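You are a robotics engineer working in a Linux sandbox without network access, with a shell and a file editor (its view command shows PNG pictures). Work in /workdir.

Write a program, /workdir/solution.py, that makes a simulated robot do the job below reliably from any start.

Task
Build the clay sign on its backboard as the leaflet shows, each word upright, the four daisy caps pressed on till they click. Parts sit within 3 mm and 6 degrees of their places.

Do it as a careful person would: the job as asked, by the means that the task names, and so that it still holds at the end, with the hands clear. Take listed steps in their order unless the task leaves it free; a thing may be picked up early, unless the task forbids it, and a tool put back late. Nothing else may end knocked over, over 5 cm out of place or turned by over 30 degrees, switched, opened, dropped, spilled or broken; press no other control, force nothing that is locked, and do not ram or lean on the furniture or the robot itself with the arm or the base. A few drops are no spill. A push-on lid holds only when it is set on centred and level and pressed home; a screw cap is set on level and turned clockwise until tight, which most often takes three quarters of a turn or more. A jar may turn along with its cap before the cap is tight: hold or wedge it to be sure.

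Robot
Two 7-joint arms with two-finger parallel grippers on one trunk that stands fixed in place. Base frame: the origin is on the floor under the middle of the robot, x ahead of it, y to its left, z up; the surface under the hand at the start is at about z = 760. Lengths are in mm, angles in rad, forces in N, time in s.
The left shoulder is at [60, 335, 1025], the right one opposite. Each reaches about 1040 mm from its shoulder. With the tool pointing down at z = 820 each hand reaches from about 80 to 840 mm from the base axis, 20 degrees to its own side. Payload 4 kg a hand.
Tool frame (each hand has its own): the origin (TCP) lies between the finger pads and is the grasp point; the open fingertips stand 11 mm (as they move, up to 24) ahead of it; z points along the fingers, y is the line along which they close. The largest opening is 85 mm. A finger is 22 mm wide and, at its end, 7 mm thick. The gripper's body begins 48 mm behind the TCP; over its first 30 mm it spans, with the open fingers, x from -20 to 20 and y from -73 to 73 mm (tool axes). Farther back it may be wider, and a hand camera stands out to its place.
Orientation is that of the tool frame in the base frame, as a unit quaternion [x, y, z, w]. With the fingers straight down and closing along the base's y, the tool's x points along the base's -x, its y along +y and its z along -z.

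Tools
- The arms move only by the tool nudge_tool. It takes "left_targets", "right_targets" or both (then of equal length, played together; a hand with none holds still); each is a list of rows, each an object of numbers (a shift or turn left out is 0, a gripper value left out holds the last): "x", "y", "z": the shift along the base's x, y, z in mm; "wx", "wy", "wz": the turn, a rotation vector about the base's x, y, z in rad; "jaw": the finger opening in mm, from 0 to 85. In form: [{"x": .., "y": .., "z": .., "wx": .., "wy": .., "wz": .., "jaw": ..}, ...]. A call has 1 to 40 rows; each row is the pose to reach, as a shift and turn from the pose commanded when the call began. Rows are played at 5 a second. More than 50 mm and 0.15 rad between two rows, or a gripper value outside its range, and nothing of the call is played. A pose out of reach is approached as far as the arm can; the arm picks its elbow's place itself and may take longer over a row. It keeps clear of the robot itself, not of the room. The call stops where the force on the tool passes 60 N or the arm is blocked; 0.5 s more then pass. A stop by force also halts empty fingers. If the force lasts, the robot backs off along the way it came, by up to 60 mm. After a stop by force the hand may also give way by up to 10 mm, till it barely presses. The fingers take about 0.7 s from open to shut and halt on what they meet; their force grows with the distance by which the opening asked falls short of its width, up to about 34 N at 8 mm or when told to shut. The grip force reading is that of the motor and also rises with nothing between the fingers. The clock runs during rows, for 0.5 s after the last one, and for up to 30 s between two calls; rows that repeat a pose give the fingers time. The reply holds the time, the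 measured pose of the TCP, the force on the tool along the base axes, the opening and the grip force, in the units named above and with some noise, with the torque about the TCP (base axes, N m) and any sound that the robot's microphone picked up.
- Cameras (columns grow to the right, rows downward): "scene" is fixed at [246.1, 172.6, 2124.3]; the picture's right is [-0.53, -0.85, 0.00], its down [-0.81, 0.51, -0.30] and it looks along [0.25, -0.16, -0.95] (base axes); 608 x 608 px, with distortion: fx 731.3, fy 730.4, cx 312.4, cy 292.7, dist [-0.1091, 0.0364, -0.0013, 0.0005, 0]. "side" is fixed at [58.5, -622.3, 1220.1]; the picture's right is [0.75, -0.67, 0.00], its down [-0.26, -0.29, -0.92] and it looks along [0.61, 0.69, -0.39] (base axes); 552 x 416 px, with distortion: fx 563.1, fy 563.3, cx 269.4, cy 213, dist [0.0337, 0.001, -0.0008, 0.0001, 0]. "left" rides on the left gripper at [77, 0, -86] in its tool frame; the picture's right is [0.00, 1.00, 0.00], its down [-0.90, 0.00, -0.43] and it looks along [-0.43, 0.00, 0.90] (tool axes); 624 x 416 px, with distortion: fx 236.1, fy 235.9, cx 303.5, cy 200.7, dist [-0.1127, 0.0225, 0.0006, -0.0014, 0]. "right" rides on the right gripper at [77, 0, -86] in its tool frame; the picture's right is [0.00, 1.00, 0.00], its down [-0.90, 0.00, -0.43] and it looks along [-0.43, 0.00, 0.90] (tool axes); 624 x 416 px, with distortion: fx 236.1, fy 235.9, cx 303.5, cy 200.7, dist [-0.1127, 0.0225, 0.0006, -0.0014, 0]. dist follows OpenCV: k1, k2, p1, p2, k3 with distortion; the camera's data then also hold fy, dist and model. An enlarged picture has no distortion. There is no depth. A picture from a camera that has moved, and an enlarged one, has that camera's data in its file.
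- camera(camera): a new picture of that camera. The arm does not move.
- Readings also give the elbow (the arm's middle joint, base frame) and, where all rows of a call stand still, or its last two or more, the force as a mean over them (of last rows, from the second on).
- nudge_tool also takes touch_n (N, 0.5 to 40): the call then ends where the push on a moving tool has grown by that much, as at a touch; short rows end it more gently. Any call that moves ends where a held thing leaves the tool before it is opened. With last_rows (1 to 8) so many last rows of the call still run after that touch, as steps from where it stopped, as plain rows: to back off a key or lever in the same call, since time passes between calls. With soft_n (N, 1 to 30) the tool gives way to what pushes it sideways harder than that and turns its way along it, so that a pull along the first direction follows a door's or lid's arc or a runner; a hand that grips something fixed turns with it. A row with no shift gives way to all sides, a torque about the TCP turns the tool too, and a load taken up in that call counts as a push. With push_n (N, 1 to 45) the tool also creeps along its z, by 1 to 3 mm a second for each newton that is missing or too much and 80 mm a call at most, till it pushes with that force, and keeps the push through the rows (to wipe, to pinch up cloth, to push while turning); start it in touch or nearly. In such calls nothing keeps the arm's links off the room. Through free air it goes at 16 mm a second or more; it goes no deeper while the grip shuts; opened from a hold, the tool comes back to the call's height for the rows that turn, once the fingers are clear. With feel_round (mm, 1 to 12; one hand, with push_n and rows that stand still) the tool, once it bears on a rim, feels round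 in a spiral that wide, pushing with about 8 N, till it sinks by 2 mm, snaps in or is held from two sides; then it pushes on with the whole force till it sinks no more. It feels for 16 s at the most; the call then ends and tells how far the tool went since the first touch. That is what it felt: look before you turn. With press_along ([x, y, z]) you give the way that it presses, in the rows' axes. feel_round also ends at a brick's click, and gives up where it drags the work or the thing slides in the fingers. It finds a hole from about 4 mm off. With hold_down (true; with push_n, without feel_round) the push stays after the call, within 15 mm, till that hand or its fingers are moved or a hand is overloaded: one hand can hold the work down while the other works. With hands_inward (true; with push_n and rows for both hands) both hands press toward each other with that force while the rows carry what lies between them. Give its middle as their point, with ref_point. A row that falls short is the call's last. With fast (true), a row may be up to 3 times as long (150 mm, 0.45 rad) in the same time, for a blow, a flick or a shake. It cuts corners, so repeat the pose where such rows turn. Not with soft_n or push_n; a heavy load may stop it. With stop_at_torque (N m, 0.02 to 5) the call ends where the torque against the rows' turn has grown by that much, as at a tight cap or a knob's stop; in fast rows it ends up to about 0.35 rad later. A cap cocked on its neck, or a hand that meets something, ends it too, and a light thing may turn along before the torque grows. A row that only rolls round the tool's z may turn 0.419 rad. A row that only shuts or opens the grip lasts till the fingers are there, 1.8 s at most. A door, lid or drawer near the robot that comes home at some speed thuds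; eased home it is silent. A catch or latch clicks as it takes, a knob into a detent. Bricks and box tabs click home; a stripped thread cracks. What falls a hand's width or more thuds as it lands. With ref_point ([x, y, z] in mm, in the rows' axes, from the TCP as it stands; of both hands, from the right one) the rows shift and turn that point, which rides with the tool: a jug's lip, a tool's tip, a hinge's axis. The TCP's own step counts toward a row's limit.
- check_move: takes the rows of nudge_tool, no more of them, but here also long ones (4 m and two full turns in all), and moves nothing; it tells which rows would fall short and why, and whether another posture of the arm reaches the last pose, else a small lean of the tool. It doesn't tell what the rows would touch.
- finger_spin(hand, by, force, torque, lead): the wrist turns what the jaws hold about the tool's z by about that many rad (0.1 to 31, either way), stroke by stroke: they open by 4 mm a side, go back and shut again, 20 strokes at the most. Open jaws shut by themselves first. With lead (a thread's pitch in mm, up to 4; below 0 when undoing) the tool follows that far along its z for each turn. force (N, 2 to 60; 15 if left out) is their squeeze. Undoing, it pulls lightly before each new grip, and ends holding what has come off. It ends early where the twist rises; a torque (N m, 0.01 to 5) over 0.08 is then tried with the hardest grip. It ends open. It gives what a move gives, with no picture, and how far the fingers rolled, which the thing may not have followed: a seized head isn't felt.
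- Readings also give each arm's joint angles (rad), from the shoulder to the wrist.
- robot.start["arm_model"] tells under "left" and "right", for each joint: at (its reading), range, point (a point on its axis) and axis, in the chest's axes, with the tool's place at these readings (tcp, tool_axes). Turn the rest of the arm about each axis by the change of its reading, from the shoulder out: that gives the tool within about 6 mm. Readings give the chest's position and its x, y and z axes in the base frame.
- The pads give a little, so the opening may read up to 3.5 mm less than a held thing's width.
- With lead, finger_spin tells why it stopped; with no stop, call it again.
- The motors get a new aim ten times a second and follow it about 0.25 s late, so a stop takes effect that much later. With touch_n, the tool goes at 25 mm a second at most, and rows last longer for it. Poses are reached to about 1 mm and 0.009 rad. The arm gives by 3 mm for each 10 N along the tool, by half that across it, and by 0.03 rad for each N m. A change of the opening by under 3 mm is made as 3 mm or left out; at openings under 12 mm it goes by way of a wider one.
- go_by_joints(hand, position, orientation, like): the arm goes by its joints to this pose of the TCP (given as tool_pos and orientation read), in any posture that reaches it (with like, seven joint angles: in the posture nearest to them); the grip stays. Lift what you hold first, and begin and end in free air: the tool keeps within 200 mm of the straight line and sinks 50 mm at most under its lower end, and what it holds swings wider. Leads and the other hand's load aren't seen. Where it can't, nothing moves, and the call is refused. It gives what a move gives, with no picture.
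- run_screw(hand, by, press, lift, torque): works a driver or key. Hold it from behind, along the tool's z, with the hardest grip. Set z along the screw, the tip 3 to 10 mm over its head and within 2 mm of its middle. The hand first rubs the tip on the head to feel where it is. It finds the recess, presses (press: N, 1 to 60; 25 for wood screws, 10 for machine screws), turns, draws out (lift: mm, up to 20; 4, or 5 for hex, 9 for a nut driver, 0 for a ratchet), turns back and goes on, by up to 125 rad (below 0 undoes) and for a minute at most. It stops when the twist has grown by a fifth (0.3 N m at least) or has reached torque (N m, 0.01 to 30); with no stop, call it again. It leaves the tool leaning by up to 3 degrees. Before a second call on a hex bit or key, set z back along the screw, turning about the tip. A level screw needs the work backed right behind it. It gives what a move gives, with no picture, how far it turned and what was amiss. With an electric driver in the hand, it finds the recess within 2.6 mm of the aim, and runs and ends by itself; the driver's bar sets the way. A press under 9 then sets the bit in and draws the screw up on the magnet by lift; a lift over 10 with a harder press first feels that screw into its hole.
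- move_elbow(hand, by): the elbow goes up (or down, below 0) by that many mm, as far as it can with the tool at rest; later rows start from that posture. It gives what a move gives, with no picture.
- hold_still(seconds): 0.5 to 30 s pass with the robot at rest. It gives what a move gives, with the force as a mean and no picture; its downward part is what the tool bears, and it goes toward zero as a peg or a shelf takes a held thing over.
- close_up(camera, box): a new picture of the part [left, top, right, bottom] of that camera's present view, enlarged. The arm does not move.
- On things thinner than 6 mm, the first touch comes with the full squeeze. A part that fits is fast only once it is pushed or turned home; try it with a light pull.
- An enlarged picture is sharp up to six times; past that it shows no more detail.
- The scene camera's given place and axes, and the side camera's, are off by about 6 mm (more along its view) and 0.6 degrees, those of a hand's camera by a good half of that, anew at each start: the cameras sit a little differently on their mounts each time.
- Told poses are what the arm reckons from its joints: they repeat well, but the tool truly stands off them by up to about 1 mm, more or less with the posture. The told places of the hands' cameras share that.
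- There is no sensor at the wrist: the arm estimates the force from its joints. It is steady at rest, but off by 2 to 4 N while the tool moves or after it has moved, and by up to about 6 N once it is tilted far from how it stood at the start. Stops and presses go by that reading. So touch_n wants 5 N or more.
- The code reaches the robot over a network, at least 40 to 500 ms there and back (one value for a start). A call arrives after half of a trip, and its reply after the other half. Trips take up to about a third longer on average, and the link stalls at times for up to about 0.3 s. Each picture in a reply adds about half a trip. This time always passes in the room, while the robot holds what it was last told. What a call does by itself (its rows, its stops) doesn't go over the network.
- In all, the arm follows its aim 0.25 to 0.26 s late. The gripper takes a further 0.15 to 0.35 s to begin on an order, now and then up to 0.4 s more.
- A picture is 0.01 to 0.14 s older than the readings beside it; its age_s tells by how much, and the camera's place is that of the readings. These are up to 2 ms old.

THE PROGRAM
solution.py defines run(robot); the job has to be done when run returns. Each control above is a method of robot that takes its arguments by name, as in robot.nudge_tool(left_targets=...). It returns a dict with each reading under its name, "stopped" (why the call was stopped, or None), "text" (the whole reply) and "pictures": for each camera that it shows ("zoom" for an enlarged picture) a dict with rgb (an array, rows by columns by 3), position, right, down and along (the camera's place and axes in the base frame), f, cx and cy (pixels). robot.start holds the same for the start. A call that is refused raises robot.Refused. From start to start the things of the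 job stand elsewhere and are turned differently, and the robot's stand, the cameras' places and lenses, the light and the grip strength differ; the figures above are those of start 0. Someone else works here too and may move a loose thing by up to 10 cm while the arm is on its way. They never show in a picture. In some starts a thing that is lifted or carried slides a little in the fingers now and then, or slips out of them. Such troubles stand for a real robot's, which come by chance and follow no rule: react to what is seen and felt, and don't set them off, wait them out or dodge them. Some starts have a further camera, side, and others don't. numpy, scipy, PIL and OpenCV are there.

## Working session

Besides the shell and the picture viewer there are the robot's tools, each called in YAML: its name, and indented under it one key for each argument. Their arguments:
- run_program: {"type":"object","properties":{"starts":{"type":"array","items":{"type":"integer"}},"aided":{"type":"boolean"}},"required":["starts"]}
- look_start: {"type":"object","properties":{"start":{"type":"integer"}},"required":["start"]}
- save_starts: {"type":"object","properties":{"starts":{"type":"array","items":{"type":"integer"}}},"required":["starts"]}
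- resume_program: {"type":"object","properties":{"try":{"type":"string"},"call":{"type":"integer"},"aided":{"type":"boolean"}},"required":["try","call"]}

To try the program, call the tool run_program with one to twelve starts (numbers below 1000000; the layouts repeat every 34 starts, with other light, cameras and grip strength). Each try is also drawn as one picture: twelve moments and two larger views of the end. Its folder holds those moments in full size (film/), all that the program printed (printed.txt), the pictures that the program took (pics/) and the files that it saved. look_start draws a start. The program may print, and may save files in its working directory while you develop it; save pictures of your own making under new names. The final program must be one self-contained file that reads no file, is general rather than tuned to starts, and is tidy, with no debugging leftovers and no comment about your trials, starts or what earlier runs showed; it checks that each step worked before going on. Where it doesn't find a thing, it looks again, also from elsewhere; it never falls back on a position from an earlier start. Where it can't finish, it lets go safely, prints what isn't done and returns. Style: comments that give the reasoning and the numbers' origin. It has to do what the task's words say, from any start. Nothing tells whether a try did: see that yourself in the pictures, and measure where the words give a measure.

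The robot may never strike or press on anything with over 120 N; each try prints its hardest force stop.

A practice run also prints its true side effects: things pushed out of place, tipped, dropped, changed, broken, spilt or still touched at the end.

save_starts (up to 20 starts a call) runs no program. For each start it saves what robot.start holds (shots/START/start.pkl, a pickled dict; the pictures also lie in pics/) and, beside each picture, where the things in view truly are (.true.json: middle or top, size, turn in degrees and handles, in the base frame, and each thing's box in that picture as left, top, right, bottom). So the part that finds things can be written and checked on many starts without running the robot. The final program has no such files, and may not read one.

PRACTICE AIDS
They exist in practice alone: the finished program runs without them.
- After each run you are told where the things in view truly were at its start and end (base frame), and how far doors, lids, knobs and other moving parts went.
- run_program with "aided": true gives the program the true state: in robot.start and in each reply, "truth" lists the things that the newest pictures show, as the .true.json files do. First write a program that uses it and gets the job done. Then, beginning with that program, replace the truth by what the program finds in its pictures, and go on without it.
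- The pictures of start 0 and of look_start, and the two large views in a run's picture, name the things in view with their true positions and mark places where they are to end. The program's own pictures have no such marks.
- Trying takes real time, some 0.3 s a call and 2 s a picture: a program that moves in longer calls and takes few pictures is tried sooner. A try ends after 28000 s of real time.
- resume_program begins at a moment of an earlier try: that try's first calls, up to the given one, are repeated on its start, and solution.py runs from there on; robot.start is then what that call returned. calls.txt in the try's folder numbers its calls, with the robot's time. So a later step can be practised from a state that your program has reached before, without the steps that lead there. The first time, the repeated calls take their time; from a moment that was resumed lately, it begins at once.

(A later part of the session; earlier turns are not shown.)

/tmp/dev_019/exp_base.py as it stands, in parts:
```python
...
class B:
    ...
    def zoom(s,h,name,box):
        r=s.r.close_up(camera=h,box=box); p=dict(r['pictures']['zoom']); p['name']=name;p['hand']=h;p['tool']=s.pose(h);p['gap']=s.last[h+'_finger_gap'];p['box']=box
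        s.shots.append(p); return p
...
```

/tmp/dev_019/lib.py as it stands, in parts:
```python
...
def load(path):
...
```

run_program:
  starts: [239,248,249,250,252,259,264,267,268,269]

```text
start 239: the program ran to its end; ended at 890 s after 477 calls; force stops 0; side effects: none; picture: runs/021_start239/film.png
truly, at the start (base frame, mm): long frame strip middle [743.0, 10.0, 773.0], turned -89.0 degrees; long frame strip middle [791.0, 5.0, 773.0], turned -91.0 degrees; short frame strip middle [664.0, -294.0, 771.0], turned -62.0 degrees; short frame strip middle [537.0, -235.0, 773.0], turned 132.0 degrees; short frame strip middle [501.0, -136.0, 764.0], turned 3.0 degrees; short frame strip middle [658.0, -161.0, 773.0], turned -21.0 degrees; word tile middle [729.0, 298.0, 777.0], turned -32.0 degrees; word tile middle [762.0, 200.0, 777.0], turned -95.0 degrees; word tile middle [531.0, 285.0, 777.0], turned 165.0 degrees; daisy cap middle [601.0, -216.0, 775.0], turned 66.0 degrees; daisy cap middle [748.0, -278.0, 775.0], turned -85.0 degrees; daisy cap middle [844.0, -190.0, 769.0], turned 122.0 degrees; daisy cap middle [718.0, -224.0, 775.0], turned 127.0 degrees; sign backboard middle [639.0, 10.0, 783.0], turned -90.0 degrees; sign work board middle [670.0, 10.0, 764.0], turned -90.0 degrees
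truly, at the end (base frame, mm): long frame strip middle [595.0, 11.0, 785.0], turned -90.0 degrees; long frame strip middle [668.0, 10.0, 785.0], turned -90.0 degrees; short frame strip middle [631.0, 46.0, 785.0], turned 90.0 degrees; short frame strip middle [631.0, -26.0, 785.0], turned 90.0 degrees; short frame strip middle [631.0, 118.0, 785.0], turned -90.0 degrees; short frame strip middle [631.0, -97.0, 785.0], turned -90.0 degrees; word tile middle [631.0, 81.0, 789.0], turned -90.0 degrees; word tile middle [631.0, 9.0, 789.0], turned -90.0 degrees; word tile middle [630.0, -62.0, 789.0], turned -90.0 degrees; daisy cap middle [595.0, -97.0, 797.0], turned 40.0 degrees; daisy cap middle [595.0, 118.0, 797.0], turned -87.0 degrees; daisy cap middle [668.0, 117.0, 797.0], turned 92.0 degrees; daisy cap middle [667.0, -97.0, 797.0], turned -63.0 degrees
Setback: the three-tree tile slipped out.
The sign is finished.

start 248: the program ran to its end; ended at 1042 s after 506 calls; force stops 0; side effects: none; picture: runs/021_start248/film.png
truly, at the start (base frame, mm): long frame strip middle [643.0, 60.0, 773.0], turned -89.0 degrees; long frame strip middle [691.0, 55.0, 773.0], turned -91.0 degrees; short frame strip middle [428.0, -22.0, 773.0], turned -57.0 degrees; short frame strip middle [408.0, -167.0, 770.0], turned 127.0 degrees; short frame strip middle [490.0, -243.0, 771.0], turned -103.0 degrees; short frame strip middle [410.0, -110.0, 771.0], turned -119.0 degrees; word tile middle [559.0, 249.0, 777.0], turned 96.0 degrees; word tile middle [695.0, 289.0, 777.0], turned -8.0 degrees; word tile middle [417.0, 166.0, 776.0], turned 67.0 degrees; daisy cap middle [725.0, -251.0, 766.0], turned -166.0 degrees; daisy cap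 middle [623.0, -270.0, 766.0], turned -75.0 degrees; daisy cap middle [753.0, -162.0, 766.0], turned -95.0 degrees; daisy cap middle [649.0, -199.0, 775.0], turned 22.0 degrees; sign backboard middle [539.0, 60.0, 783.0], turned -90.0 degrees; sign work board middle [570.0, 60.0, 764.0], turned -90.0 degrees
truly, at the end (base frame, mm): long frame strip middle [496.0, 62.0, 785.0], turned -90.0 degrees; long frame strip middle [569.0, 62.0, 785.0], turned -90.0 degrees; short frame strip middle [532.0, 169.0, 785.0], turned 90.0 degrees; short frame strip middle [532.0, 97.0, 785.0], turned -90.0 degrees; short frame strip middle [532.0, 26.0, 785.0], turned 90.0 degrees; short frame strip middle [533.0, -46.0, 785.0], turned 90.0 degrees; word tile middle [532.0, 133.0, 789.0], turned -90.0 degrees; word tile middle [532.0, 61.0, 789.0], turned -90.0 degrees; word tile middle [532.0, -9.0, 789.0], turned -90.0 degrees; daisy cap middle [496.0, -46.0, 797.0], turned -84.0 degrees; daisy cap middle [568.0, -46.0, 797.0], turned -16.0 degrees; daisy cap middle [568.0, 169.0, 797.0], turned -163.0 degrees; daisy cap middle [496.0, 169.0, 797.0], turned 47.0 degrees
truly, parts that move: cat's head turns from -20 (shut) to 20 (open) degrees: -0 at the start, -0 to -0 on the way, -0 at the end
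Setback: the left hand was stopped in row 5 (left hand): the held thing left the tool; the commanded pose is now the measured one.
Setback: the daisy cap has been moved.
The sign is finished.

start 249: the program ran to its end; ended at 874 s after 455 calls; force stops 0; side effects: none; picture: runs/021_start249/film.png
truly, at the start (base frame, mm): long frame strip middle [643.0, -90.0, 773.0], turned -89.0 degrees; long frame strip middle [691.0, -95.0, 773.0], turned -91.0 degrees; short frame strip middle [405.0, -249.0, 768.0], turned -15.0 degrees; short frame strip middle [721.0, -364.0, 772.0], turned 162.0 degrees; short frame strip middle [547.0, -369.0, 773.0], turned -105.0 degrees; short frame strip middle [583.0, -270.0, 773.0], turned 79.0 degrees; word tile middle [561.0, 116.0, 777.0], turned 12.0 degrees; word tile middle [662.0, 100.0, 777.0], turned -95.0 degrees; word tile middle [471.0, 181.0, 777.0], turned 5.0 degrees; daisy cap middle [452.0, -369.0, 775.0], turned 85.0 degrees; daisy cap middle [409.0, -341.0, 766.0], turned -158.0 degrees; daisy cap middle [710.0, -302.0, 775.0], turned -143.0 degrees; daisy cap middle [677.0, -419.0, 766.0], turned -78.0 degrees; sign backboard middle [539.0, -90.0, 783.0], turned -90.0 degrees; sign work board middle [570.0, -90.0, 764.0], turned -90.0 degrees
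truly, at the end (base frame, mm): long frame strip middle [495.0, -89.0, 785.0], turned -90.0 degrees; long frame strip middle [567.0, -89.0, 785.0], turned -90.0 degrees; short frame strip middle [531.0, -53.0, 785.0], turned -90.0 degrees; short frame strip middle [531.0, -125.0, 785.0], turned 90.0 degrees; short frame strip middle [532.0, 18.0, 785.0], turned 90.0 degrees; short frame strip middle [531.0, -196.0, 785.0], turned 90.0 degrees; word tile middle [531.0, -18.0, 789.0], turned -90.0 degrees; word tile middle [531.0, -90.0, 789.0], turned -90.0 degrees; word tile middle [531.0, -161.0, 789.0], turned -90.0 degrees; daisy cap middle [568.0, 18.0, 797.0], turned 166.0 degrees; daisy cap middle [495.0, 18.0, 797.0], turned -23.0 degrees; daisy cap middle [495.0, -196.0, 797.0], turned -64.0 degrees; daisy cap middle [567.0, -197.0, 797.0], turned 7.0 degrees
The sign is finished.

start 250: the program ran to its end; ended at 1178 s after 567 calls; force stops 0; side effects: none; picture: runs/021_start250/film.png
truly, at the start (base frame, mm): long frame strip middle [684.0, -87.0, 773.0], turned 87.0 degrees; long frame strip middle [741.0, -95.0, 773.0], turned -91.0 degrees; short frame strip middle [483.0, -345.0, 773.0], turned -134.0 degrees; short frame strip middle [482.0, -133.0, 773.0], turned -109.0 degrees; short frame strip middle [472.0, -64.0, 773.0], turned -64.0 degrees; short frame strip middle [642.0, -379.0, 773.0], turned -5.0 degrees; word tile middle [657.0, 176.0, 777.0], turned -9.0 degrees; word tile middle [712.0, 100.0, 777.0], turned -95.0 degrees; word tile middle [538.0, 196.0, 777.0], turned 170.0 degrees; daisy cap middle [590.0, -323.0, 775.0], turned 149.0 degrees; daisy cap middle [765.0, -422.0, 766.0], turned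 -22.0 degrees; daisy cap middle [729.0, -284.0, 775.0], turned -81.0 degrees; daisy cap middle [479.0, -183.0, 775.0], turned -121.0 degrees; sign backboard middle [589.0, -90.0, 783.0], turned -90.0 degrees; sign work board middle [620.0, -90.0, 764.0], turned -90.0 degrees
truly, at the end (base frame, mm): long frame strip middle [546.0, -91.0, 785.0], turned 90.0 degrees; long frame strip middle [618.0, -91.0, 785.0], turned -90.0 degrees; short frame strip middle [582.0, -127.0, 785.0], turned -90.0 degrees; short frame strip middle [582.0, -55.0, 785.0], turned 90.0 degrees; short frame strip middle [582.0, 16.0, 785.0], turned -90.0 degrees; short frame strip middle [583.0, -198.0, 785.0], turned -90.0 degrees; word tile middle [583.0, -20.0, 789.0], turned -90.0 degrees; word tile middle [582.0, -91.0, 789.0], turned -90.0 degrees; word tile middle [582.0, -162.0, 789.0], turned -90.0 degrees; daisy cap middle [546.0, -199.0, 797.0], turned -136.0 degrees; daisy cap middle [618.0, 16.0, 797.0], turned 162.0 degrees; daisy cap middle [618.0, -199.0, 797.0], turned -16.0 degrees; daisy cap middle [546.0, 16.0, 797.0], turned -21.0 degrees
truly, parts that move: cat's head turns from -20 (shut) to 20 (open) degrees: -0 at the start, -0 to -0 on the way, -0 at the end
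Setback: the right hand was stopped in row 5 (right hand): the held thing left the tool; the commanded pose is now the measured one.
Setback: the right hand was stopped in row 4 (right hand): the held thing left the tool; the commanded pose is now the measured one.
Setback: the right hand was stopped in row 9 (right hand): the held thing left the tool; the commanded pose is now the measured one.
Setback: the right hand was stopped in row 5 (right hand): the held thing left the tool; the commanded pose is now the measured one.
The sign is finished.

start 252: the program ran to its end; ended at 733 s after 419 calls; force stops 0; side effects: none; picture: runs/021_start252/film.png
truly, at the start (base frame, mm): long frame strip middle [593.0, 110.0, 773.0], turned -89.0 degrees; long frame strip middle [648.0, 65.0, 773.0], turned 85.0 degrees; short frame strip middle [476.0, -136.0, 773.0], turned 24.0 degrees; short frame strip middle [382.0, 29.0, 773.0], turned 92.0 degrees; short frame strip middle [390.0, 84.0, 773.0], turned 21.0 degrees; short frame strip middle [559.0, -133.0, 773.0], turned -21.0 degrees; word tile middle [404.0, 415.0, 775.0], turned -167.0 degrees; word tile middle [612.0, 300.0, 777.0], turned -95.0 degrees; word tile middle [444.0, 328.0, 777.0], turned 3.0 degrees; daisy cap middle [535.0, -223.0, 766.0], turned 50.0 degrees; daisy cap middle [676.0, -201.0, 766.0], turned 126.0 degrees; daisy cap middle [610.0, -98.0, 775.0], turned -53.0 degrees; daisy cap middle [571.0, -198.0, 770.0], turned 164.0 degrees; sign backboard middle [489.0, 110.0, 783.0], turned -90.0 degrees; sign work board middle [520.0, 110.0, 764.0], turned -90.0 degrees
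truly, at the end (base frame, mm): long frame strip middle [446.0, 112.0, 785.0], turned -90.0 degrees; long frame strip middle [518.0, 112.0, 785.0], turned 90.0 degrees; short frame strip middle [481.0, 218.0, 785.0], turned 90.0 degrees; short frame strip middle [482.0, 75.0, 785.0], turned 90.0 degrees; short frame strip middle [482.0, 4.0, 785.0], turned -90.0 degrees; short frame strip middle [482.0, 147.0, 785.0], turned 90.0 degrees; word tile middle [481.0, 183.0, 789.0], turned -90.0 degrees; word tile middle [481.0, 111.0, 789.0], turned -90.0 degrees; word tile middle [482.0, 40.0, 789.0], turned -90.0 degrees; daisy cap middle [517.0, 219.0, 797.0], turned -175.0 degrees; daisy cap middle [445.0, 218.0, 797.0], turned -74.0 degrees; daisy cap middle [518.0, 4.0, 797.0], turned -102.0 degrees; daisy cap middle [445.0, 4.0, 797.0], turned 102.0 degrees
The sign is finished.

start 259: the program ran to its end; ended at 790 s after 448 calls; force stops 0; side effects: none; picture: runs/021_start259/film.png
truly, at the start (base frame, mm): long frame strip middle [743.0, 110.0, 773.0], turned -89.0 degrees; long frame strip middle [791.0, 105.0, 773.0], turned -91.0 degrees; short frame strip middle [735.0, -73.0, 773.0], turned -102.0 degrees; short frame strip middle [636.0, -82.0, 773.0], turned -135.0 degrees; short frame strip middle [767.0, -128.0, 773.0], turned -30.0 degrees; short frame strip middle [526.0, -193.0, 771.0], turned 112.0 degrees; word tile middle [659.0, 299.0, 777.0], turned -176.0 degrees; word tile middle [786.0, 283.0, 777.0], turned 39.0 degrees; word tile middle [680.0, 391.0, 777.0], turned 61.0 degrees; daisy cap middle [527.0, 17.0, 775.0], turned -19.0 degrees; daisy cap middle [512.0, -69.0, 770.0], turned 76.0 degrees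; daisy cap middle [788.0, -70.0, 775.0], turned -90.0 degrees; daisy cap middle [672.0, -213.0, 766.0], turned 13.0 degrees; sign backboard middle [639.0, 110.0, 783.0], turned -90.0 degrees; sign work board middle [670.0, 110.0, 764.0], turned -90.0 degrees
truly, at the end (base frame, mm): long frame strip middle [595.0, 110.0, 785.0], turned -90.0 degrees; long frame strip middle [668.0, 109.0, 785.0], turned -90.0 degrees; short frame strip middle [632.0, 145.0, 785.0], turned -90.0 degrees; short frame strip middle [631.0, 218.0, 785.0], turned -90.0 degrees; short frame strip middle [631.0, 2.0, 785.0], turned -90.0 degrees; short frame strip middle [631.0, 74.0, 785.0], turned -90.0 degrees; word tile middle [632.0, 180.0, 789.0], turned -90.0 degrees; word tile middle [632.0, 109.0, 789.0], turned -90.0 degrees; word tile middle [631.0, 39.0, 789.0], turned -90.0 degrees; daisy cap middle [595.0, 3.0, 797.0], turned -92.0 degrees; daisy cap middle [596.0, 217.0, 797.0], turned -165.0 degrees; daisy cap middle [667.0, 2.0, 797.0], turned -128.0 degrees; daisy cap middle [668.0, 217.0, 797.0], turned 175.0 degrees
The sign is finished.

start 264: the program ran to its end; ended at 900 s after 429 calls; force stops 0; side effects: none; picture: runs/021_start264/film.png
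truly, at the start (base frame, mm): long frame strip middle [689.0, 135.0, 773.0], turned 88.0 degrees; long frame strip middle [741.0, 105.0, 773.0], turned -91.0 degrees; short frame strip middle [567.0, -59.0, 773.0], turned -86.0 degrees; short frame strip middle [457.0, -115.0, 769.0], turned 154.0 degrees; short frame strip middle [492.0, 28.0, 773.0], turned 153.0 degrees; short frame strip middle [553.0, -135.0, 773.0], turned 179.0 degrees; word tile middle [608.0, 287.0, 777.0], turned 96.0 degrees; word tile middle [731.0, 319.0, 777.0], turned -145.0 degrees; word tile middle [466.0, 119.0, 775.0], turned -173.0 degrees; daisy cap middle [711.0, -220.0, 766.0], turned -167.0 degrees; daisy cap middle [459.0, -194.0, 766.0], turned -46.0 degrees; daisy cap middle [727.0, -84.0, 775.0], turned -125.0 degrees; daisy cap middle [712.0, -156.0, 775.0], turned 16.0 degrees; sign backboard middle [589.0, 110.0, 783.0], turned -90.0 degrees; sign work board middle [620.0, 110.0, 764.0], turned -90.0 degrees
truly, at the end (base frame, mm): long frame strip middle [546.0, 109.0, 785.0], turned 90.0 degrees; long frame strip middle [618.0, 110.0, 785.0], turned -90.0 degrees; short frame strip middle [582.0, 145.0, 785.0], turned 90.0 degrees; short frame strip middle [582.0, 74.0, 785.0], turned -90.0 degrees; short frame strip middle [582.0, 217.0, 785.0], turned -89.0 degrees; short frame strip middle [582.0, 2.0, 785.0], turned -90.0 degrees; word tile middle [583.0, 180.0, 789.0], turned -90.0 degrees; word tile middle [582.0, 109.0, 789.0], turned -90.0 degrees; word tile middle [583.0, 36.0, 789.0], turned -90.0 degrees; daisy cap middle [546.0, 2.0, 797.0], turned -88.0 degrees; daisy cap middle [545.0, 217.0, 797.0], turned 51.0 degrees; daisy cap middle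 [618.0, 217.0, 797.0], turned 120.0 degrees; daisy cap middle [618.0, 2.0, 797.0], turned 26.0 degrees
The sign is finished.

start 267: the program ran to its end; ended at 683 s after 405 calls; force stops 0; side effects: none; picture: runs/021_start267/film.png
truly, at the start (base frame, mm): long frame strip middle [693.0, -90.0, 773.0], turned -89.0 degrees; long frame strip middle [741.0, -95.0, 773.0], turned -91.0 degrees; short frame strip middle [457.0, -402.0, 769.0], turned -45.0 degrees; short frame strip middle [478.0, -266.0, 773.0], turned -162.0 degrees; short frame strip middle [486.0, -348.0, 773.0], turned -79.0 degrees; short frame strip middle [625.0, -397.0, 771.0], turned -144.0 degrees; word tile middle [487.0, 220.0, 774.0], turned -178.0 degrees; word tile middle [749.0, 126.0, 777.0], turned 12.0 degrees; word tile middle [479.0, -167.0, 777.0], turned 168.0 degrees; daisy cap middle [554.0, -347.0, 775.0], turned 43.0 degrees; daisy cap middle [719.0, -335.0, 775.0], turned 145.0 degrees; daisy cap middle [763.0, -290.0, 775.0], turned -136.0 degrees; daisy cap middle [757.0, -344.0, 775.0], turned -6.0 degrees; sign backboard middle [589.0, -90.0, 783.0], turned -90.0 degrees; sign work board middle [620.0, -90.0, 764.0], turned -90.0 degrees
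truly, at the end (base frame, mm): long frame strip middle [546.0, -89.0, 785.0], turned -90.0 degrees; long frame strip middle [618.0, -89.0, 785.0], turned -90.0 degrees; short frame strip middle [582.0, -53.0, 785.0], turned -90.0 degrees; short frame strip middle [583.0, -196.0, 785.0], turned 90.0 degrees; short frame strip middle [583.0, 19.0, 785.0], turned 90.0 degrees; short frame strip middle [582.0, -125.0, 785.0], turned -90.0 degrees; word tile middle [582.0, -17.0, 789.0], turned -90.0 degrees; word tile middle [582.0, -90.0, 789.0], turned -90.0 degrees; word tile middle [582.0, -160.0, 789.0], turned -90.0 degrees; daisy cap middle [618.0, -196.0, 797.0], turned -152.0 degrees; daisy cap middle [618.0, 19.0, 797.0], turned 104.0 degrees; daisy cap middle [546.0, 19.0, 797.0], turned -58.0 degrees; daisy cap middle [546.0, -196.0, 797.0], turned -115.0 degrees
Setback: the long frame strip has been moved.
The sign is finished.

start 268: the program ran to its end; ended at 654 s after 390 calls; force stops 0; side effects: none; picture: runs/021_start268/film.png
truly, at the start (base frame, mm): long frame strip middle [693.0, 60.0, 773.0], turned -89.0 degrees; long frame strip middle [741.0, 55.0, 773.0], turned -91.0 degrees; short frame strip middle [631.0, -238.0, 773.0], turned -80.0 degrees; short frame strip middle [512.0, -203.0, 773.0], turned 32.0 degrees; short frame strip middle [486.0, -72.0, 773.0], turned 49.0 degrees; short frame strip middle [692.0, -238.0, 773.0], turned 26.0 degrees; word tile middle [466.0, 171.0, 775.0], turned -20.0 degrees; word tile middle [740.0, 272.0, 777.0], turned -94.0 degrees; word tile middle [461.0, 275.0, 774.0], turned -93.0 degrees; daisy cap middle [643.0, -174.0, 775.0], turned -21.0 degrees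; daisy cap middle [567.0, -160.0, 775.0], turned 158.0 degrees; daisy cap middle [721.0, -133.0, 775.0], turned -88.0 degrees; daisy cap middle [703.0, -98.0, 775.0], turned -90.0 degrees; sign backboard middle [589.0, 60.0, 783.0], turned -90.0 degrees; sign work board middle [620.0, 60.0, 764.0], turned -90.0 degrees
truly, at the end (base frame, mm): long frame strip middle [546.0, 60.0, 785.0], turned -90.0 degrees; long frame strip middle [618.0, 60.0, 785.0], turned -90.0 degrees; short frame strip middle [581.0, 96.0, 785.0], turned -90.0 degrees; short frame strip middle [582.0, 24.0, 785.0], turned 90.0 degrees; short frame strip middle [581.0, 167.0, 785.0], turned 90.0 degrees; short frame strip middle [582.0, -47.0, 785.0], turned -90.0 degrees; word tile middle [581.0, 132.0, 789.0], turned -90.0 degrees; word tile middle [582.0, 59.0, 789.0], turned -90.0 degrees; word tile middle [581.0, -12.0, 789.0], turned -90.0 degrees; daisy cap middle [546.0, -47.0, 797.0], turned -133.0 degrees; daisy cap middle [618.0, -47.0, 797.0], turned -65.0 degrees; daisy cap middle [545.0, 168.0, 797.0], turned 58.0 degrees; daisy cap middle [618.0, 168.0, 797.0], turned -141.0 degrees
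The sign is finished.

start 269: the program ran to its end; ended at 944 s after 513 calls; force stops 0; side effects: none; picture: runs/021_start269/film.png
truly, at the start (base frame, mm): long frame strip middle [593.0, 60.0, 773.0], turned -89.0 degrees; long frame strip middle [641.0, 55.0, 773.0], turned -91.0 degrees; short frame strip middle [366.0, 155.0, 770.0], turned -10.0 degrees; short frame strip middle [367.0, -250.0, 770.0], turned 143.0 degrees; short frame strip middle [366.0, 38.0, 772.0], turned 99.0 degrees; short frame strip middle [598.0, -186.0, 773.0], turned 120.0 degrees; word tile middle [609.0, 354.0, 777.0], turned 96.0 degrees; word tile middle [612.0, 250.0, 777.0], turned -95.0 degrees; word tile middle [433.0, 319.0, 777.0], turned -15.0 degrees; daisy cap middle [553.0, -272.0, 766.0], turned -156.0 degrees; daisy cap middle [333.0, 4.0, 766.0], turned -118.0 degrees; daisy cap middle [613.0, -143.0, 775.0], turned -99.0 degrees; daisy cap middle [503.0, -267.0, 766.0], turned 131.0 degrees; sign backboard middle [489.0, 60.0, 783.0], turned -90.0 degrees; sign work board middle [520.0, 60.0, 764.0], turned -90.0 degrees; clay sign leaflet middle [824.0, 47.0, 893.0], turned -90.0 degrees
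truly, at the end (base frame, mm): long frame strip middle [441.0, 57.0, 785.0], turned -91.0 degrees; long frame strip middle [514.0, 56.0, 785.0], turned -91.0 degrees; short frame strip middle [478.0, 21.0, 785.0], turned 89.0 degrees; short frame strip middle [477.0, -51.0, 785.0], turned 89.0 degrees; short frame strip middle [478.0, 93.0, 785.0], turned -91.0 degrees; short frame strip middle [479.0, 164.0, 785.0], turned -91.0 degrees; word tile middle [479.0, 129.0, 789.0], turned -91.0 degrees; word tile middle [478.0, 56.0, 789.0], turned -91.0 degrees; word tile middle [477.0, -14.0, 789.0], turned -91.0 degrees; daisy cap middle [512.0, -51.0, 797.0], turned 147.0 degrees; daisy cap middle [443.0, 165.0, 797.0], turned 118.0 degrees; daisy cap middle [440.0, -50.0, 797.0], turned -12.0 degrees; daisy cap middle [515.0, 164.0, 797.0], turned 9.0 degrees
truly, parts that move: cat's head turns from -20 (shut) to 20 (open) degrees: -0 at the start, -0 to -0 on the way, -0 at the end
Setback: the daisy cap has been moved.
The sign is finished.
```

View /workdir/runs/021_start269/film.png

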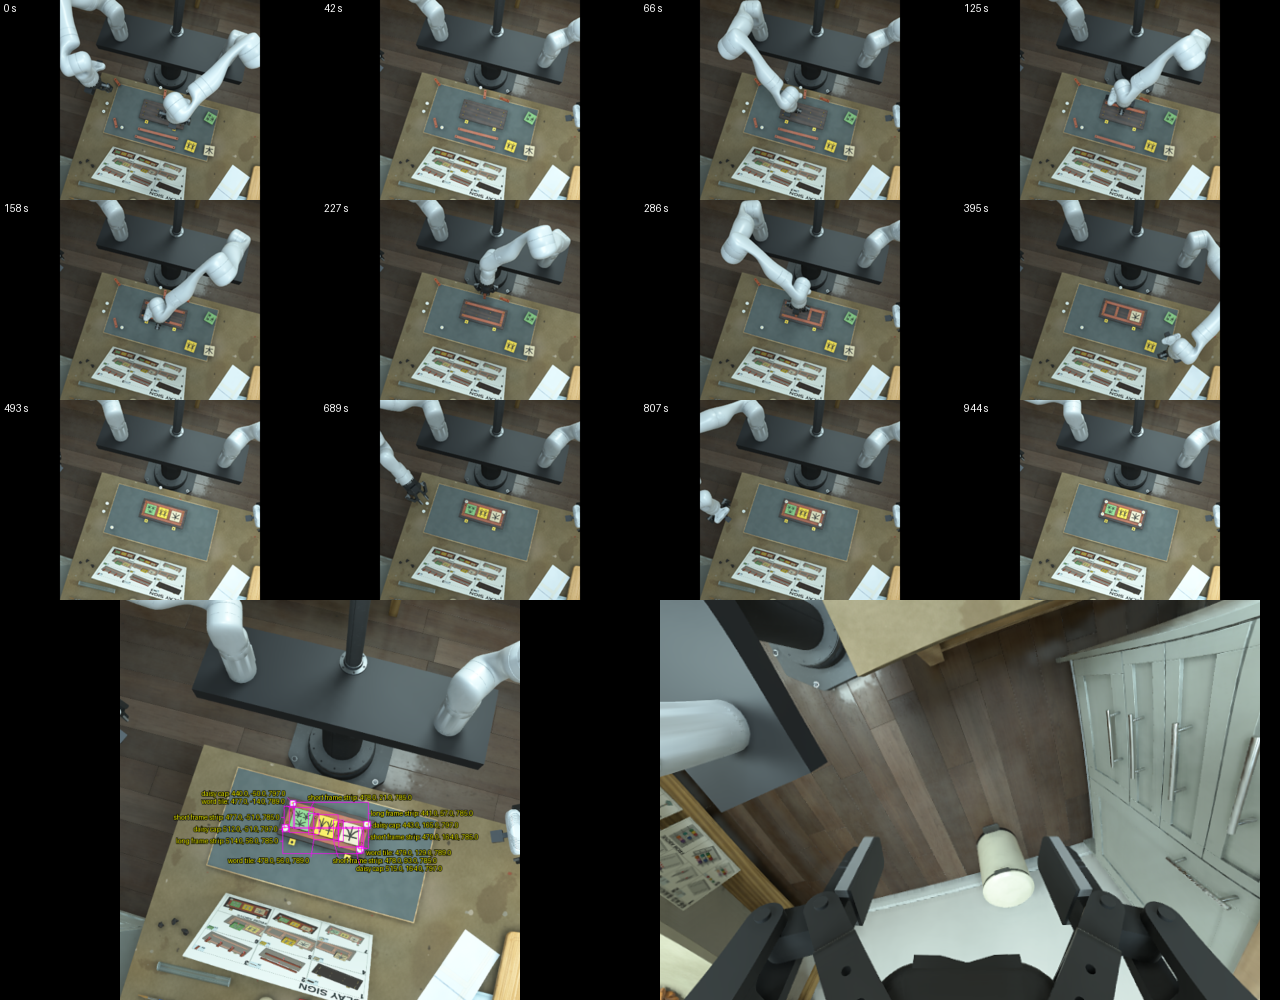

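```bash
cd /workdir && ls runs/021_start269 runs/021_start269/film && ls runs/021_start269/pics | tail -8 && for d in runs/019_* runs/020_* runs/021_*; do echo "== $d"; grep -v '^truly' $d/printed.txt | cut -c1-150; done
```

```text
runs/021_start269:
calls.txt
film
film.png
pics
printed.txt
solution.py

runs/021_start269/film:
00_0s.png
01_42s.png
02_66s.png
03_125s.png
04_158s.png
05_227s.png
06_286s.png
07_395s.png
08_493s.png
09_689s.png
10_807s.png
11_944s.png
556_zoom.json
556_zoom.png
558_zoom.json
558_zoom.png
561_zoom.json
561_zoom.png
563_zoom.json
563_zoom.png
== runs/019_start206
The sign is finished.
== runs/019_start208
The sign is finished.
== runs/019_start212
The sign is finished.
== runs/019_start219
The sign is finished.
== runs/019_start220
The sign is finished.
== runs/019_start221
The sign is finished.
== runs/019_start223
Setback: the left hand was stopped in row 15 (left hand): the held thing left the tool; the commanded pose is now the measured one.
Setback: the left hand was stopped in row 7 (left hand): the held thing left the tool; the commanded pose is now the measured one.
The sign is finished.
== runs/019_start224
Setback: the fingers met something beside the long frame strip.
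The sign is finished.
== runs/019_start226
The sign is finished.
== runs/019_start227
The sign is finished.
== runs/019_start229
The sign is finished.
== runs/019_start232
Setback: the short frame strip has been moved.
The sign is finished.
== runs/020_start238
Setback: the left hand was stopped in row 4 (left hand): the held thing left the tool; the commanded pose is now the measured one.
Setback: the left hand was stopped in row 21 (left hand): the held thing left the tool; the commanded pose is now the measured one.
Setback: the left hand was stopped in row 14 (left hand): the held thing left the tool; the commanded pose is now the measured one.
Setback: the left hand was stopped in row 8 (left hand): the held thing left the tool; the commanded pose is now the measured one.
Setback: the left hand was stopped in row 4 (left hand): the held thing left the tool; the commanded pose is now the measured one.
Setback: the left hand was stopped in row 5 (left hand): the held thing left the tool; the commanded pose is now the measured one.
The sign is finished.
== runs/020_start241
The sign is finished.
== runs/020_start243
The sign is finished.
== runs/020_start244
Setback: no daisy cap lies where one was seen.
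The sign is finished.
== runs/020_start245
The sign is finished.
== runs/020_start247
The sign is finished.
== runs/020_start251
The sign is finished.
== runs/020_start256
Setback: the right hand was stopped in row 12 (right hand): the held thing left the tool; the commanded pose is now the measured one.
The sign is finished.
== runs/020_start262
The sign is finished.
== runs/020_start265
The sign is finished.
== runs/020_start270
Setback: no short frame strip is in sight.
The sign is finished.
== runs/020_start271
Setback: the two-tree tile has been moved.
The sign is finished.
== runs/021_start239
Setback: the three-tree tile slipped out.
The sign is finished.
== runs/021_start248
Setback: the left hand was stopped in row 5 (left hand): the held thing left the tool; the commanded pose is now the measured one.
Setback: the daisy cap has been moved.
The sign is finished.
== runs/021_start249
The sign is finished.
== runs/021_start250
Setback: the right hand was stopped in row 5 (right hand): the held thing left the tool; the commanded pose is now the measured one.
Setback: the right hand was stopped in row 4 (right hand): the held thing left the tool; the commanded pose is now the measured one.
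Setback: the right hand was stopped in row 9 (right hand): the held thing left the tool; the commanded pose is now the measured one.
Setback: the right hand was stopped in row 5 (right hand): the held thing left the tool; the commanded pose is now the measured one.
The sign is finished.
== runs/021_start252
The sign is finished.
== runs/021_start259
The sign is finished.
== runs/021_start264
The sign is finished.
== runs/021_start267
Setback: the long frame strip has been moved.
The sign is finished.
== runs/021_start268
The sign is finished.
== runs/021_start269
Setback: the daisy cap has been moved.
The sign is finished.
```

```bash
cd /workdir && cat > /tmp/mont.py <<'EOF'
import glob, json, sys, os
import numpy as np, cv2
from PIL import Image, ImageDraw
# sign centres from the true end positions
C = {239:(631,10),248:(532,61),249:(531,-89),250:(582,-91),252:(481,111),259:(631,109),264:(582,109),267:(582,-89),268:(582,60),269:(478,56)}
for d in sorted(glob.glob('runs/021_start*'))[:2]:
    fs = sorted(glob.glob(d+'/pics/*.png'), key=lambda f:int(os.path.basename(f).split('_')[0]))
    for f in fs[-8:]:
        j = json.load(open(f[:-4]+'.json'))
        print(f, Image.open(f).size, {k:(v if not isinstance(v,list) else np.round(v,2).tolist()) for k,v in j.items()})
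EOF
python3 /tmp/mont.py; ls dev | head -80
```

```text
runs/021_start239/pics/493_zoom.png (624, 414) {'position': [541.7, 184.4, 925.7], 'right': [-0.69, 0.72, 0.0], 'down': [0.65, 0.62, 0.43], 'along': [0.31, 0.3, -0.9], 'f': 1123.8, 'cx': 304.3, 'cy': 191.1, 'age_s': 0.045}
runs/021_start239/pics/498_zoom.png (624, 414) {'position': [601.2, 78.5, 934.2], 'right': [-0.49, 0.87, 0.0], 'down': [0.79, 0.44, 0.42], 'along': [0.37, 0.21, -0.91], 'f': 497.4, 'cx': 300.9, 'cy': 172.2, 'age_s': 0.016}
runs/021_start239/pics/514_zoom.png (624, 414) {'position': [742.1, 134.0, 967.3], 'right': [-0.91, -0.42, 0.0], 'down': [-0.38, 0.82, 0.42], 'along': [-0.18, 0.38, -0.91], 'f': 549.9, 'cx': 44.5, 'cy': 450.5, 'age_s': 0.017}
runs/021_start239/pics/516_zoom.png (624, 414) {'position': [606.1, 69.8, 967.1], 'right': [-0.91, -0.42, 0.0], 'down': [-0.38, 0.82, 0.42], 'along': [-0.18, 0.38, -0.91], 'f': 550.5, 'cx': 578.3, 'cy': 448.2, 'age_s': 0.015}
runs/021_start239/pics/518_zoom.png (624, 414) {'position': [707.1, 80.7, 952.1], 'right': [-0.94, -0.34, 0.0], 'down': [-0.31, 0.85, 0.43], 'along': [-0.14, 0.4, -0.9], 'f': 359.8, 'cx': 129.6, 'cy': 358.6, 'age_s': 0.044}
runs/021_start239/pics/520_zoom.png (624, 414) {'position': [566.4, 28.6, 952.6], 'right': [-0.94, -0.34, 0.0], 'down': [-0.31, 0.85, 0.43], 'along': [-0.14, 0.4, -0.9], 'f': 362.9, 'cx': 492.1, 'cy': 358.6, 'age_s': 0.032}
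runs/021_start239/pics/523_zoom.png (624, 414) {'position': [564.5, -10.5, 950.5], 'right': [0.95, -0.32, -0.01], 'down': [-0.29, -0.86, 0.43], 'along': [-0.14, -0.41, -0.9], 'f': 357.4, 'cx': 133.1, 'cy': 355.9, 'age_s': 0.019}
runs/021_start239/pics/525_zoom.png (624, 414) {'position': [707.0, -58.5, 950.6], 'right': [0.95, -0.32, -0.01], 'down': [-0.29, -0.86, 0.43], 'along': [-0.14, -0.41, -0.9], 'f': 364.0, 'cx': 478.9, 'cy': 359.0, 'age_s': 0.04}
runs/021_start248/pics/523_zoom.png (624, 414) {'position': [401.7, -121.6, 926.1], 'right': [0.22, 0.98, 0.0], 'down': [0.88, -0.2, 0.42], 'along': [0.41, -0.09, -0.91], 'f': 1179.2, 'cx': 324.3, 'cy': 159.7, 'age_s': 0.033}
runs/021_start248/pics/529_zoom.png (624, 414) {'position': [500.6, 131.4, 934.5], 'right': [-0.5, 0.86, -0.0], 'down': [0.78, 0.46, 0.43], 'along': [0.37, 0.21, -0.9], 'f': 524.7, 'cx': 302.9, 'cy': 159.8, 'age_s': 0.035}
runs/021_start248/pics/545_zoom.png (624, 414) {'position': [585.8, 94.9, 965.9], 'right': [-0.45, 0.89, 0.0], 'down': [0.8, 0.41, 0.43], 'along': [0.38, 0.2, -0.9], 'f': 588.6, 'cx': 36.7, 'cy': 438.1, 'age_s': 0.022}
runs/021_start248/pics/547_zoom.png (624, 414) {'position': [517.7, 228.8, 965.9], 'right': [-0.45, 0.89, 0.0], 'down': [0.8, 0.41, 0.43], 'along': [0.38, 0.2, -0.9], 'f': 589.2, 'cx': 580.6, 'cy': 438.1, 'age_s': 0.039}
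runs/021_start248/pics/549_zoom.png (624, 414) {'position': [541.7, 46.1, 951.1], 'right': [-0.36, 0.93, -0.0], 'down': [0.84, 0.32, 0.43], 'along': [0.4, 0.15, -0.9], 'f': 353.0, 'cx': 137.8, 'cy': 351.5, 'age_s': 0.046}
runs/021_start248/pics/551_zoom.png (624, 414) {'position': [489.1, 186.0, 951.8], 'right': [-0.36, 0.93, -0.0], 'down': [0.84, 0.32, 0.43], 'along': [0.4, 0.15, -0.9], 'f': 357.9, 'cx': 479.6, 'cy': 353.2, 'age_s': 0.033}
runs/021_start248/pics/555_zoom.png (624, 414) {'position': [470.5, 49.0, 951.8], 'right': [0.91, -0.42, 0.01], 'down': [-0.38, -0.82, 0.43], 'along': [-0.18, -0.4, -0.9], 'f': 352.8, 'cx': 135.8, 'cy': 351.5, 'age_s': 0.045}
runs/021_start248/pics/557_zoom.png (624, 414) {'position': [606.6, -13.7, 950.8], 'right': [0.91, -0.41, 0.01], 'down': [-0.38, -0.82, 0.43], 'along': [-0.17, -0.4, -0.9], 'f': 355.1, 'cx': 493.5, 'cy': 351.1, 'age_s': 0.032}
brief.sh
exp_base.py
final_candidate.txt
lib.py
mont.py
p0_head.py
p1_geom.py
p2_models.py
p3_grip.py
p4_vision.py
p5_scene.py
p6_parts.py
p7_arm.py
p8_bench.py
p9_plan.py
p9z_job.py
show.sh
x_collect.py
z_drop.py
z_spy.py
```

```bash
cd /workdir && cat > /tmp/mont.py <<'EOF'
import glob, json, sys, os
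import numpy as np, cv2
from PIL import Image, ImageDraw
# Top-down view (as the robot reads it: far side up, its left to the left) from each try's last picture.
C = {239:(631,10),248:(532,61),249:(531,-89),250:(582,-91),252:(481,111),259:(631,109),264:(582,109),267:(582,-89),268:(582,60),269:(478,56)}
def centre(d):
    n=int(d.split('start')[1])
    return C.get(n)
tiles=[]
for d in sorted(glob.glob('runs/020_start*'))+sorted(glob.glob('runs/021_start*')):
    fs = sorted(glob.glob(d+'/pics/*zoom.png'), key=lambda f:int(os.path.basename(f).split('_')[0]))
    f=fs[-1]; j=json.load(open(f[:-4]+'.json'))
    im=np.array(Image.open(f).convert('RGB'))
    P,R,D,A=[np.array(j[k],float) for k in ('position','right','down','along')]
    c=centre(d)
    if c is None:
        ray=A+R*(im.shape[1]/2-j['cx'])/j['f']+D*(im.shape[0]/2-j['cy'])/j['f']
        c=(P+ray*(792-P[2])/ray[2])[:2]
    s=1.4
    v,u=np.mgrid[0:190,0:400]
    W=np.stack([c[0]-(v-95)/s, c[1]-(u-200)/s, np.full(u.shape,792.)],-1)-P
    z=W@A
    mu=(W@R/z*j['f']+j['cx']).astype('f4'); mv=(W@D/z*j['f']+j['cy']).astype('f4')
    t=Image.fromarray(cv2.remap(im,mu,mv,cv2.INTER_CUBIC))
    ImageDraw.Draw(t).text((4,2),d.split('start')[1],fill=(255,255,0))
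    tiles.append(t)
M=Image.new('RGB',(1600,190*((len(tiles)+3)//4)))
for i,t in enumerate(tiles): M.paste(t,(400*(i%4),190*(i//4)))
M.save('/tmp/ends_020_021.png')
EOF
python3 /tmp/mont.py
```

```text
(no output)
```

View /tmp/ends_020_021.png

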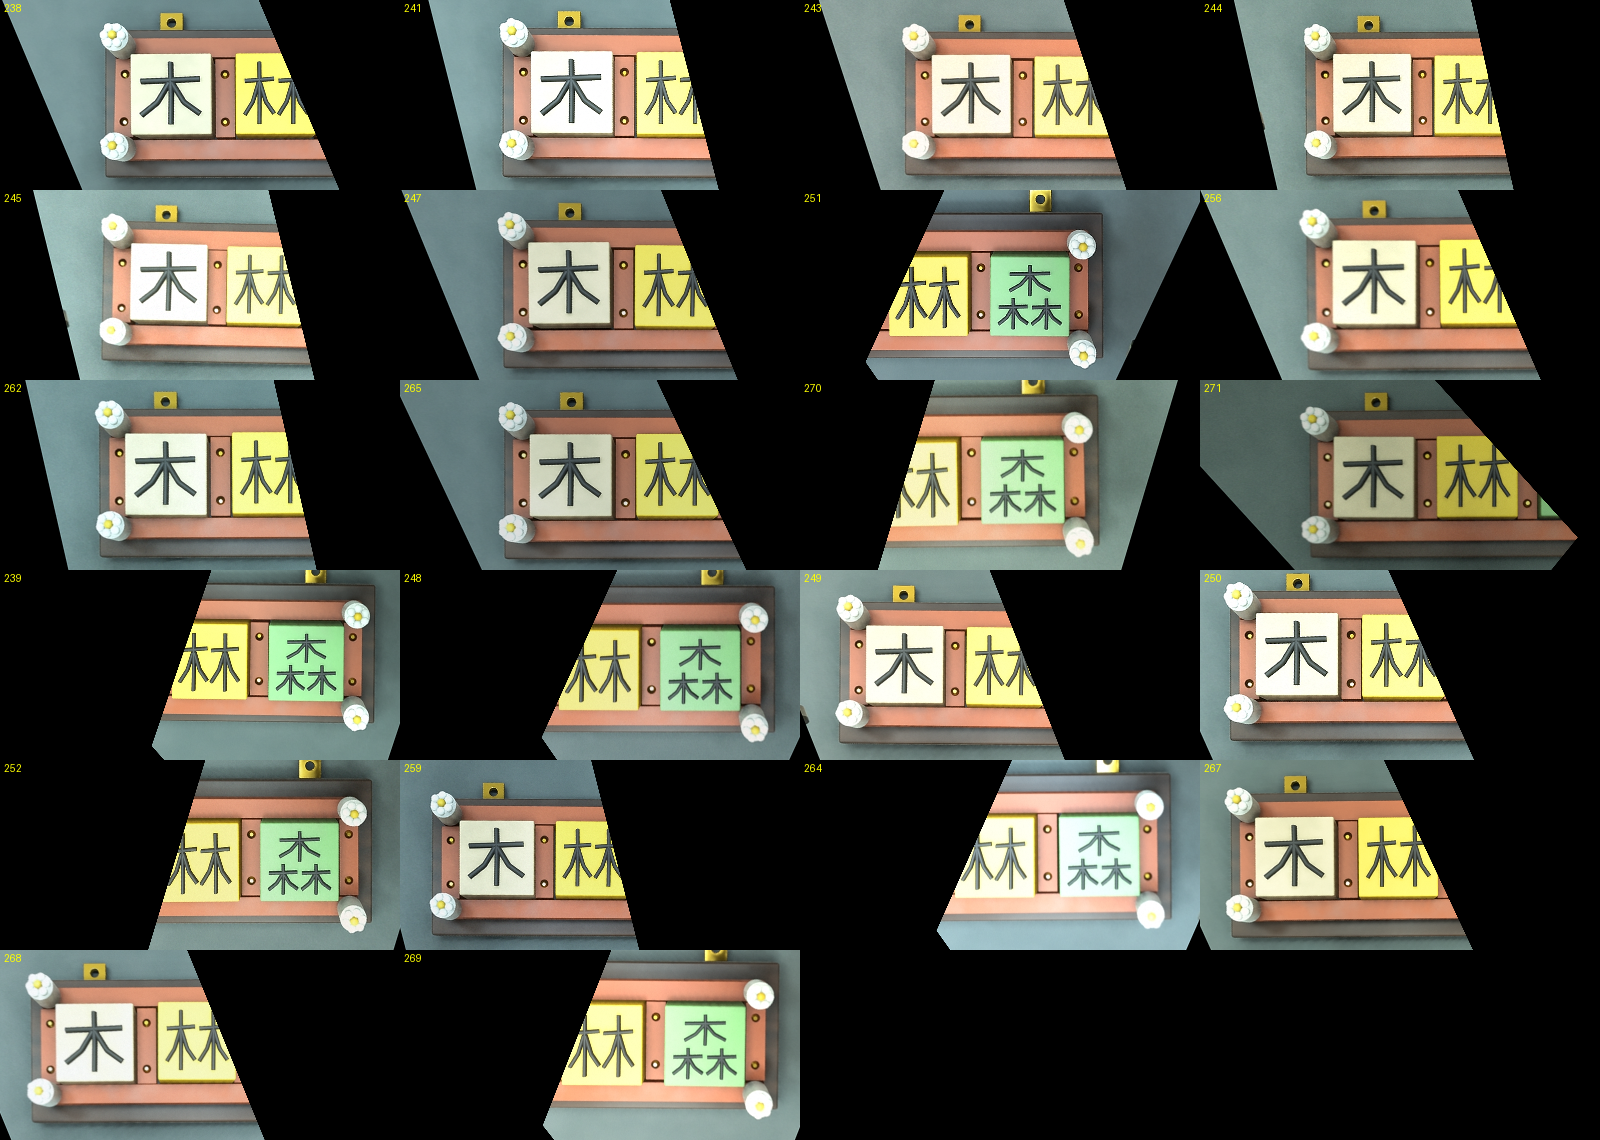

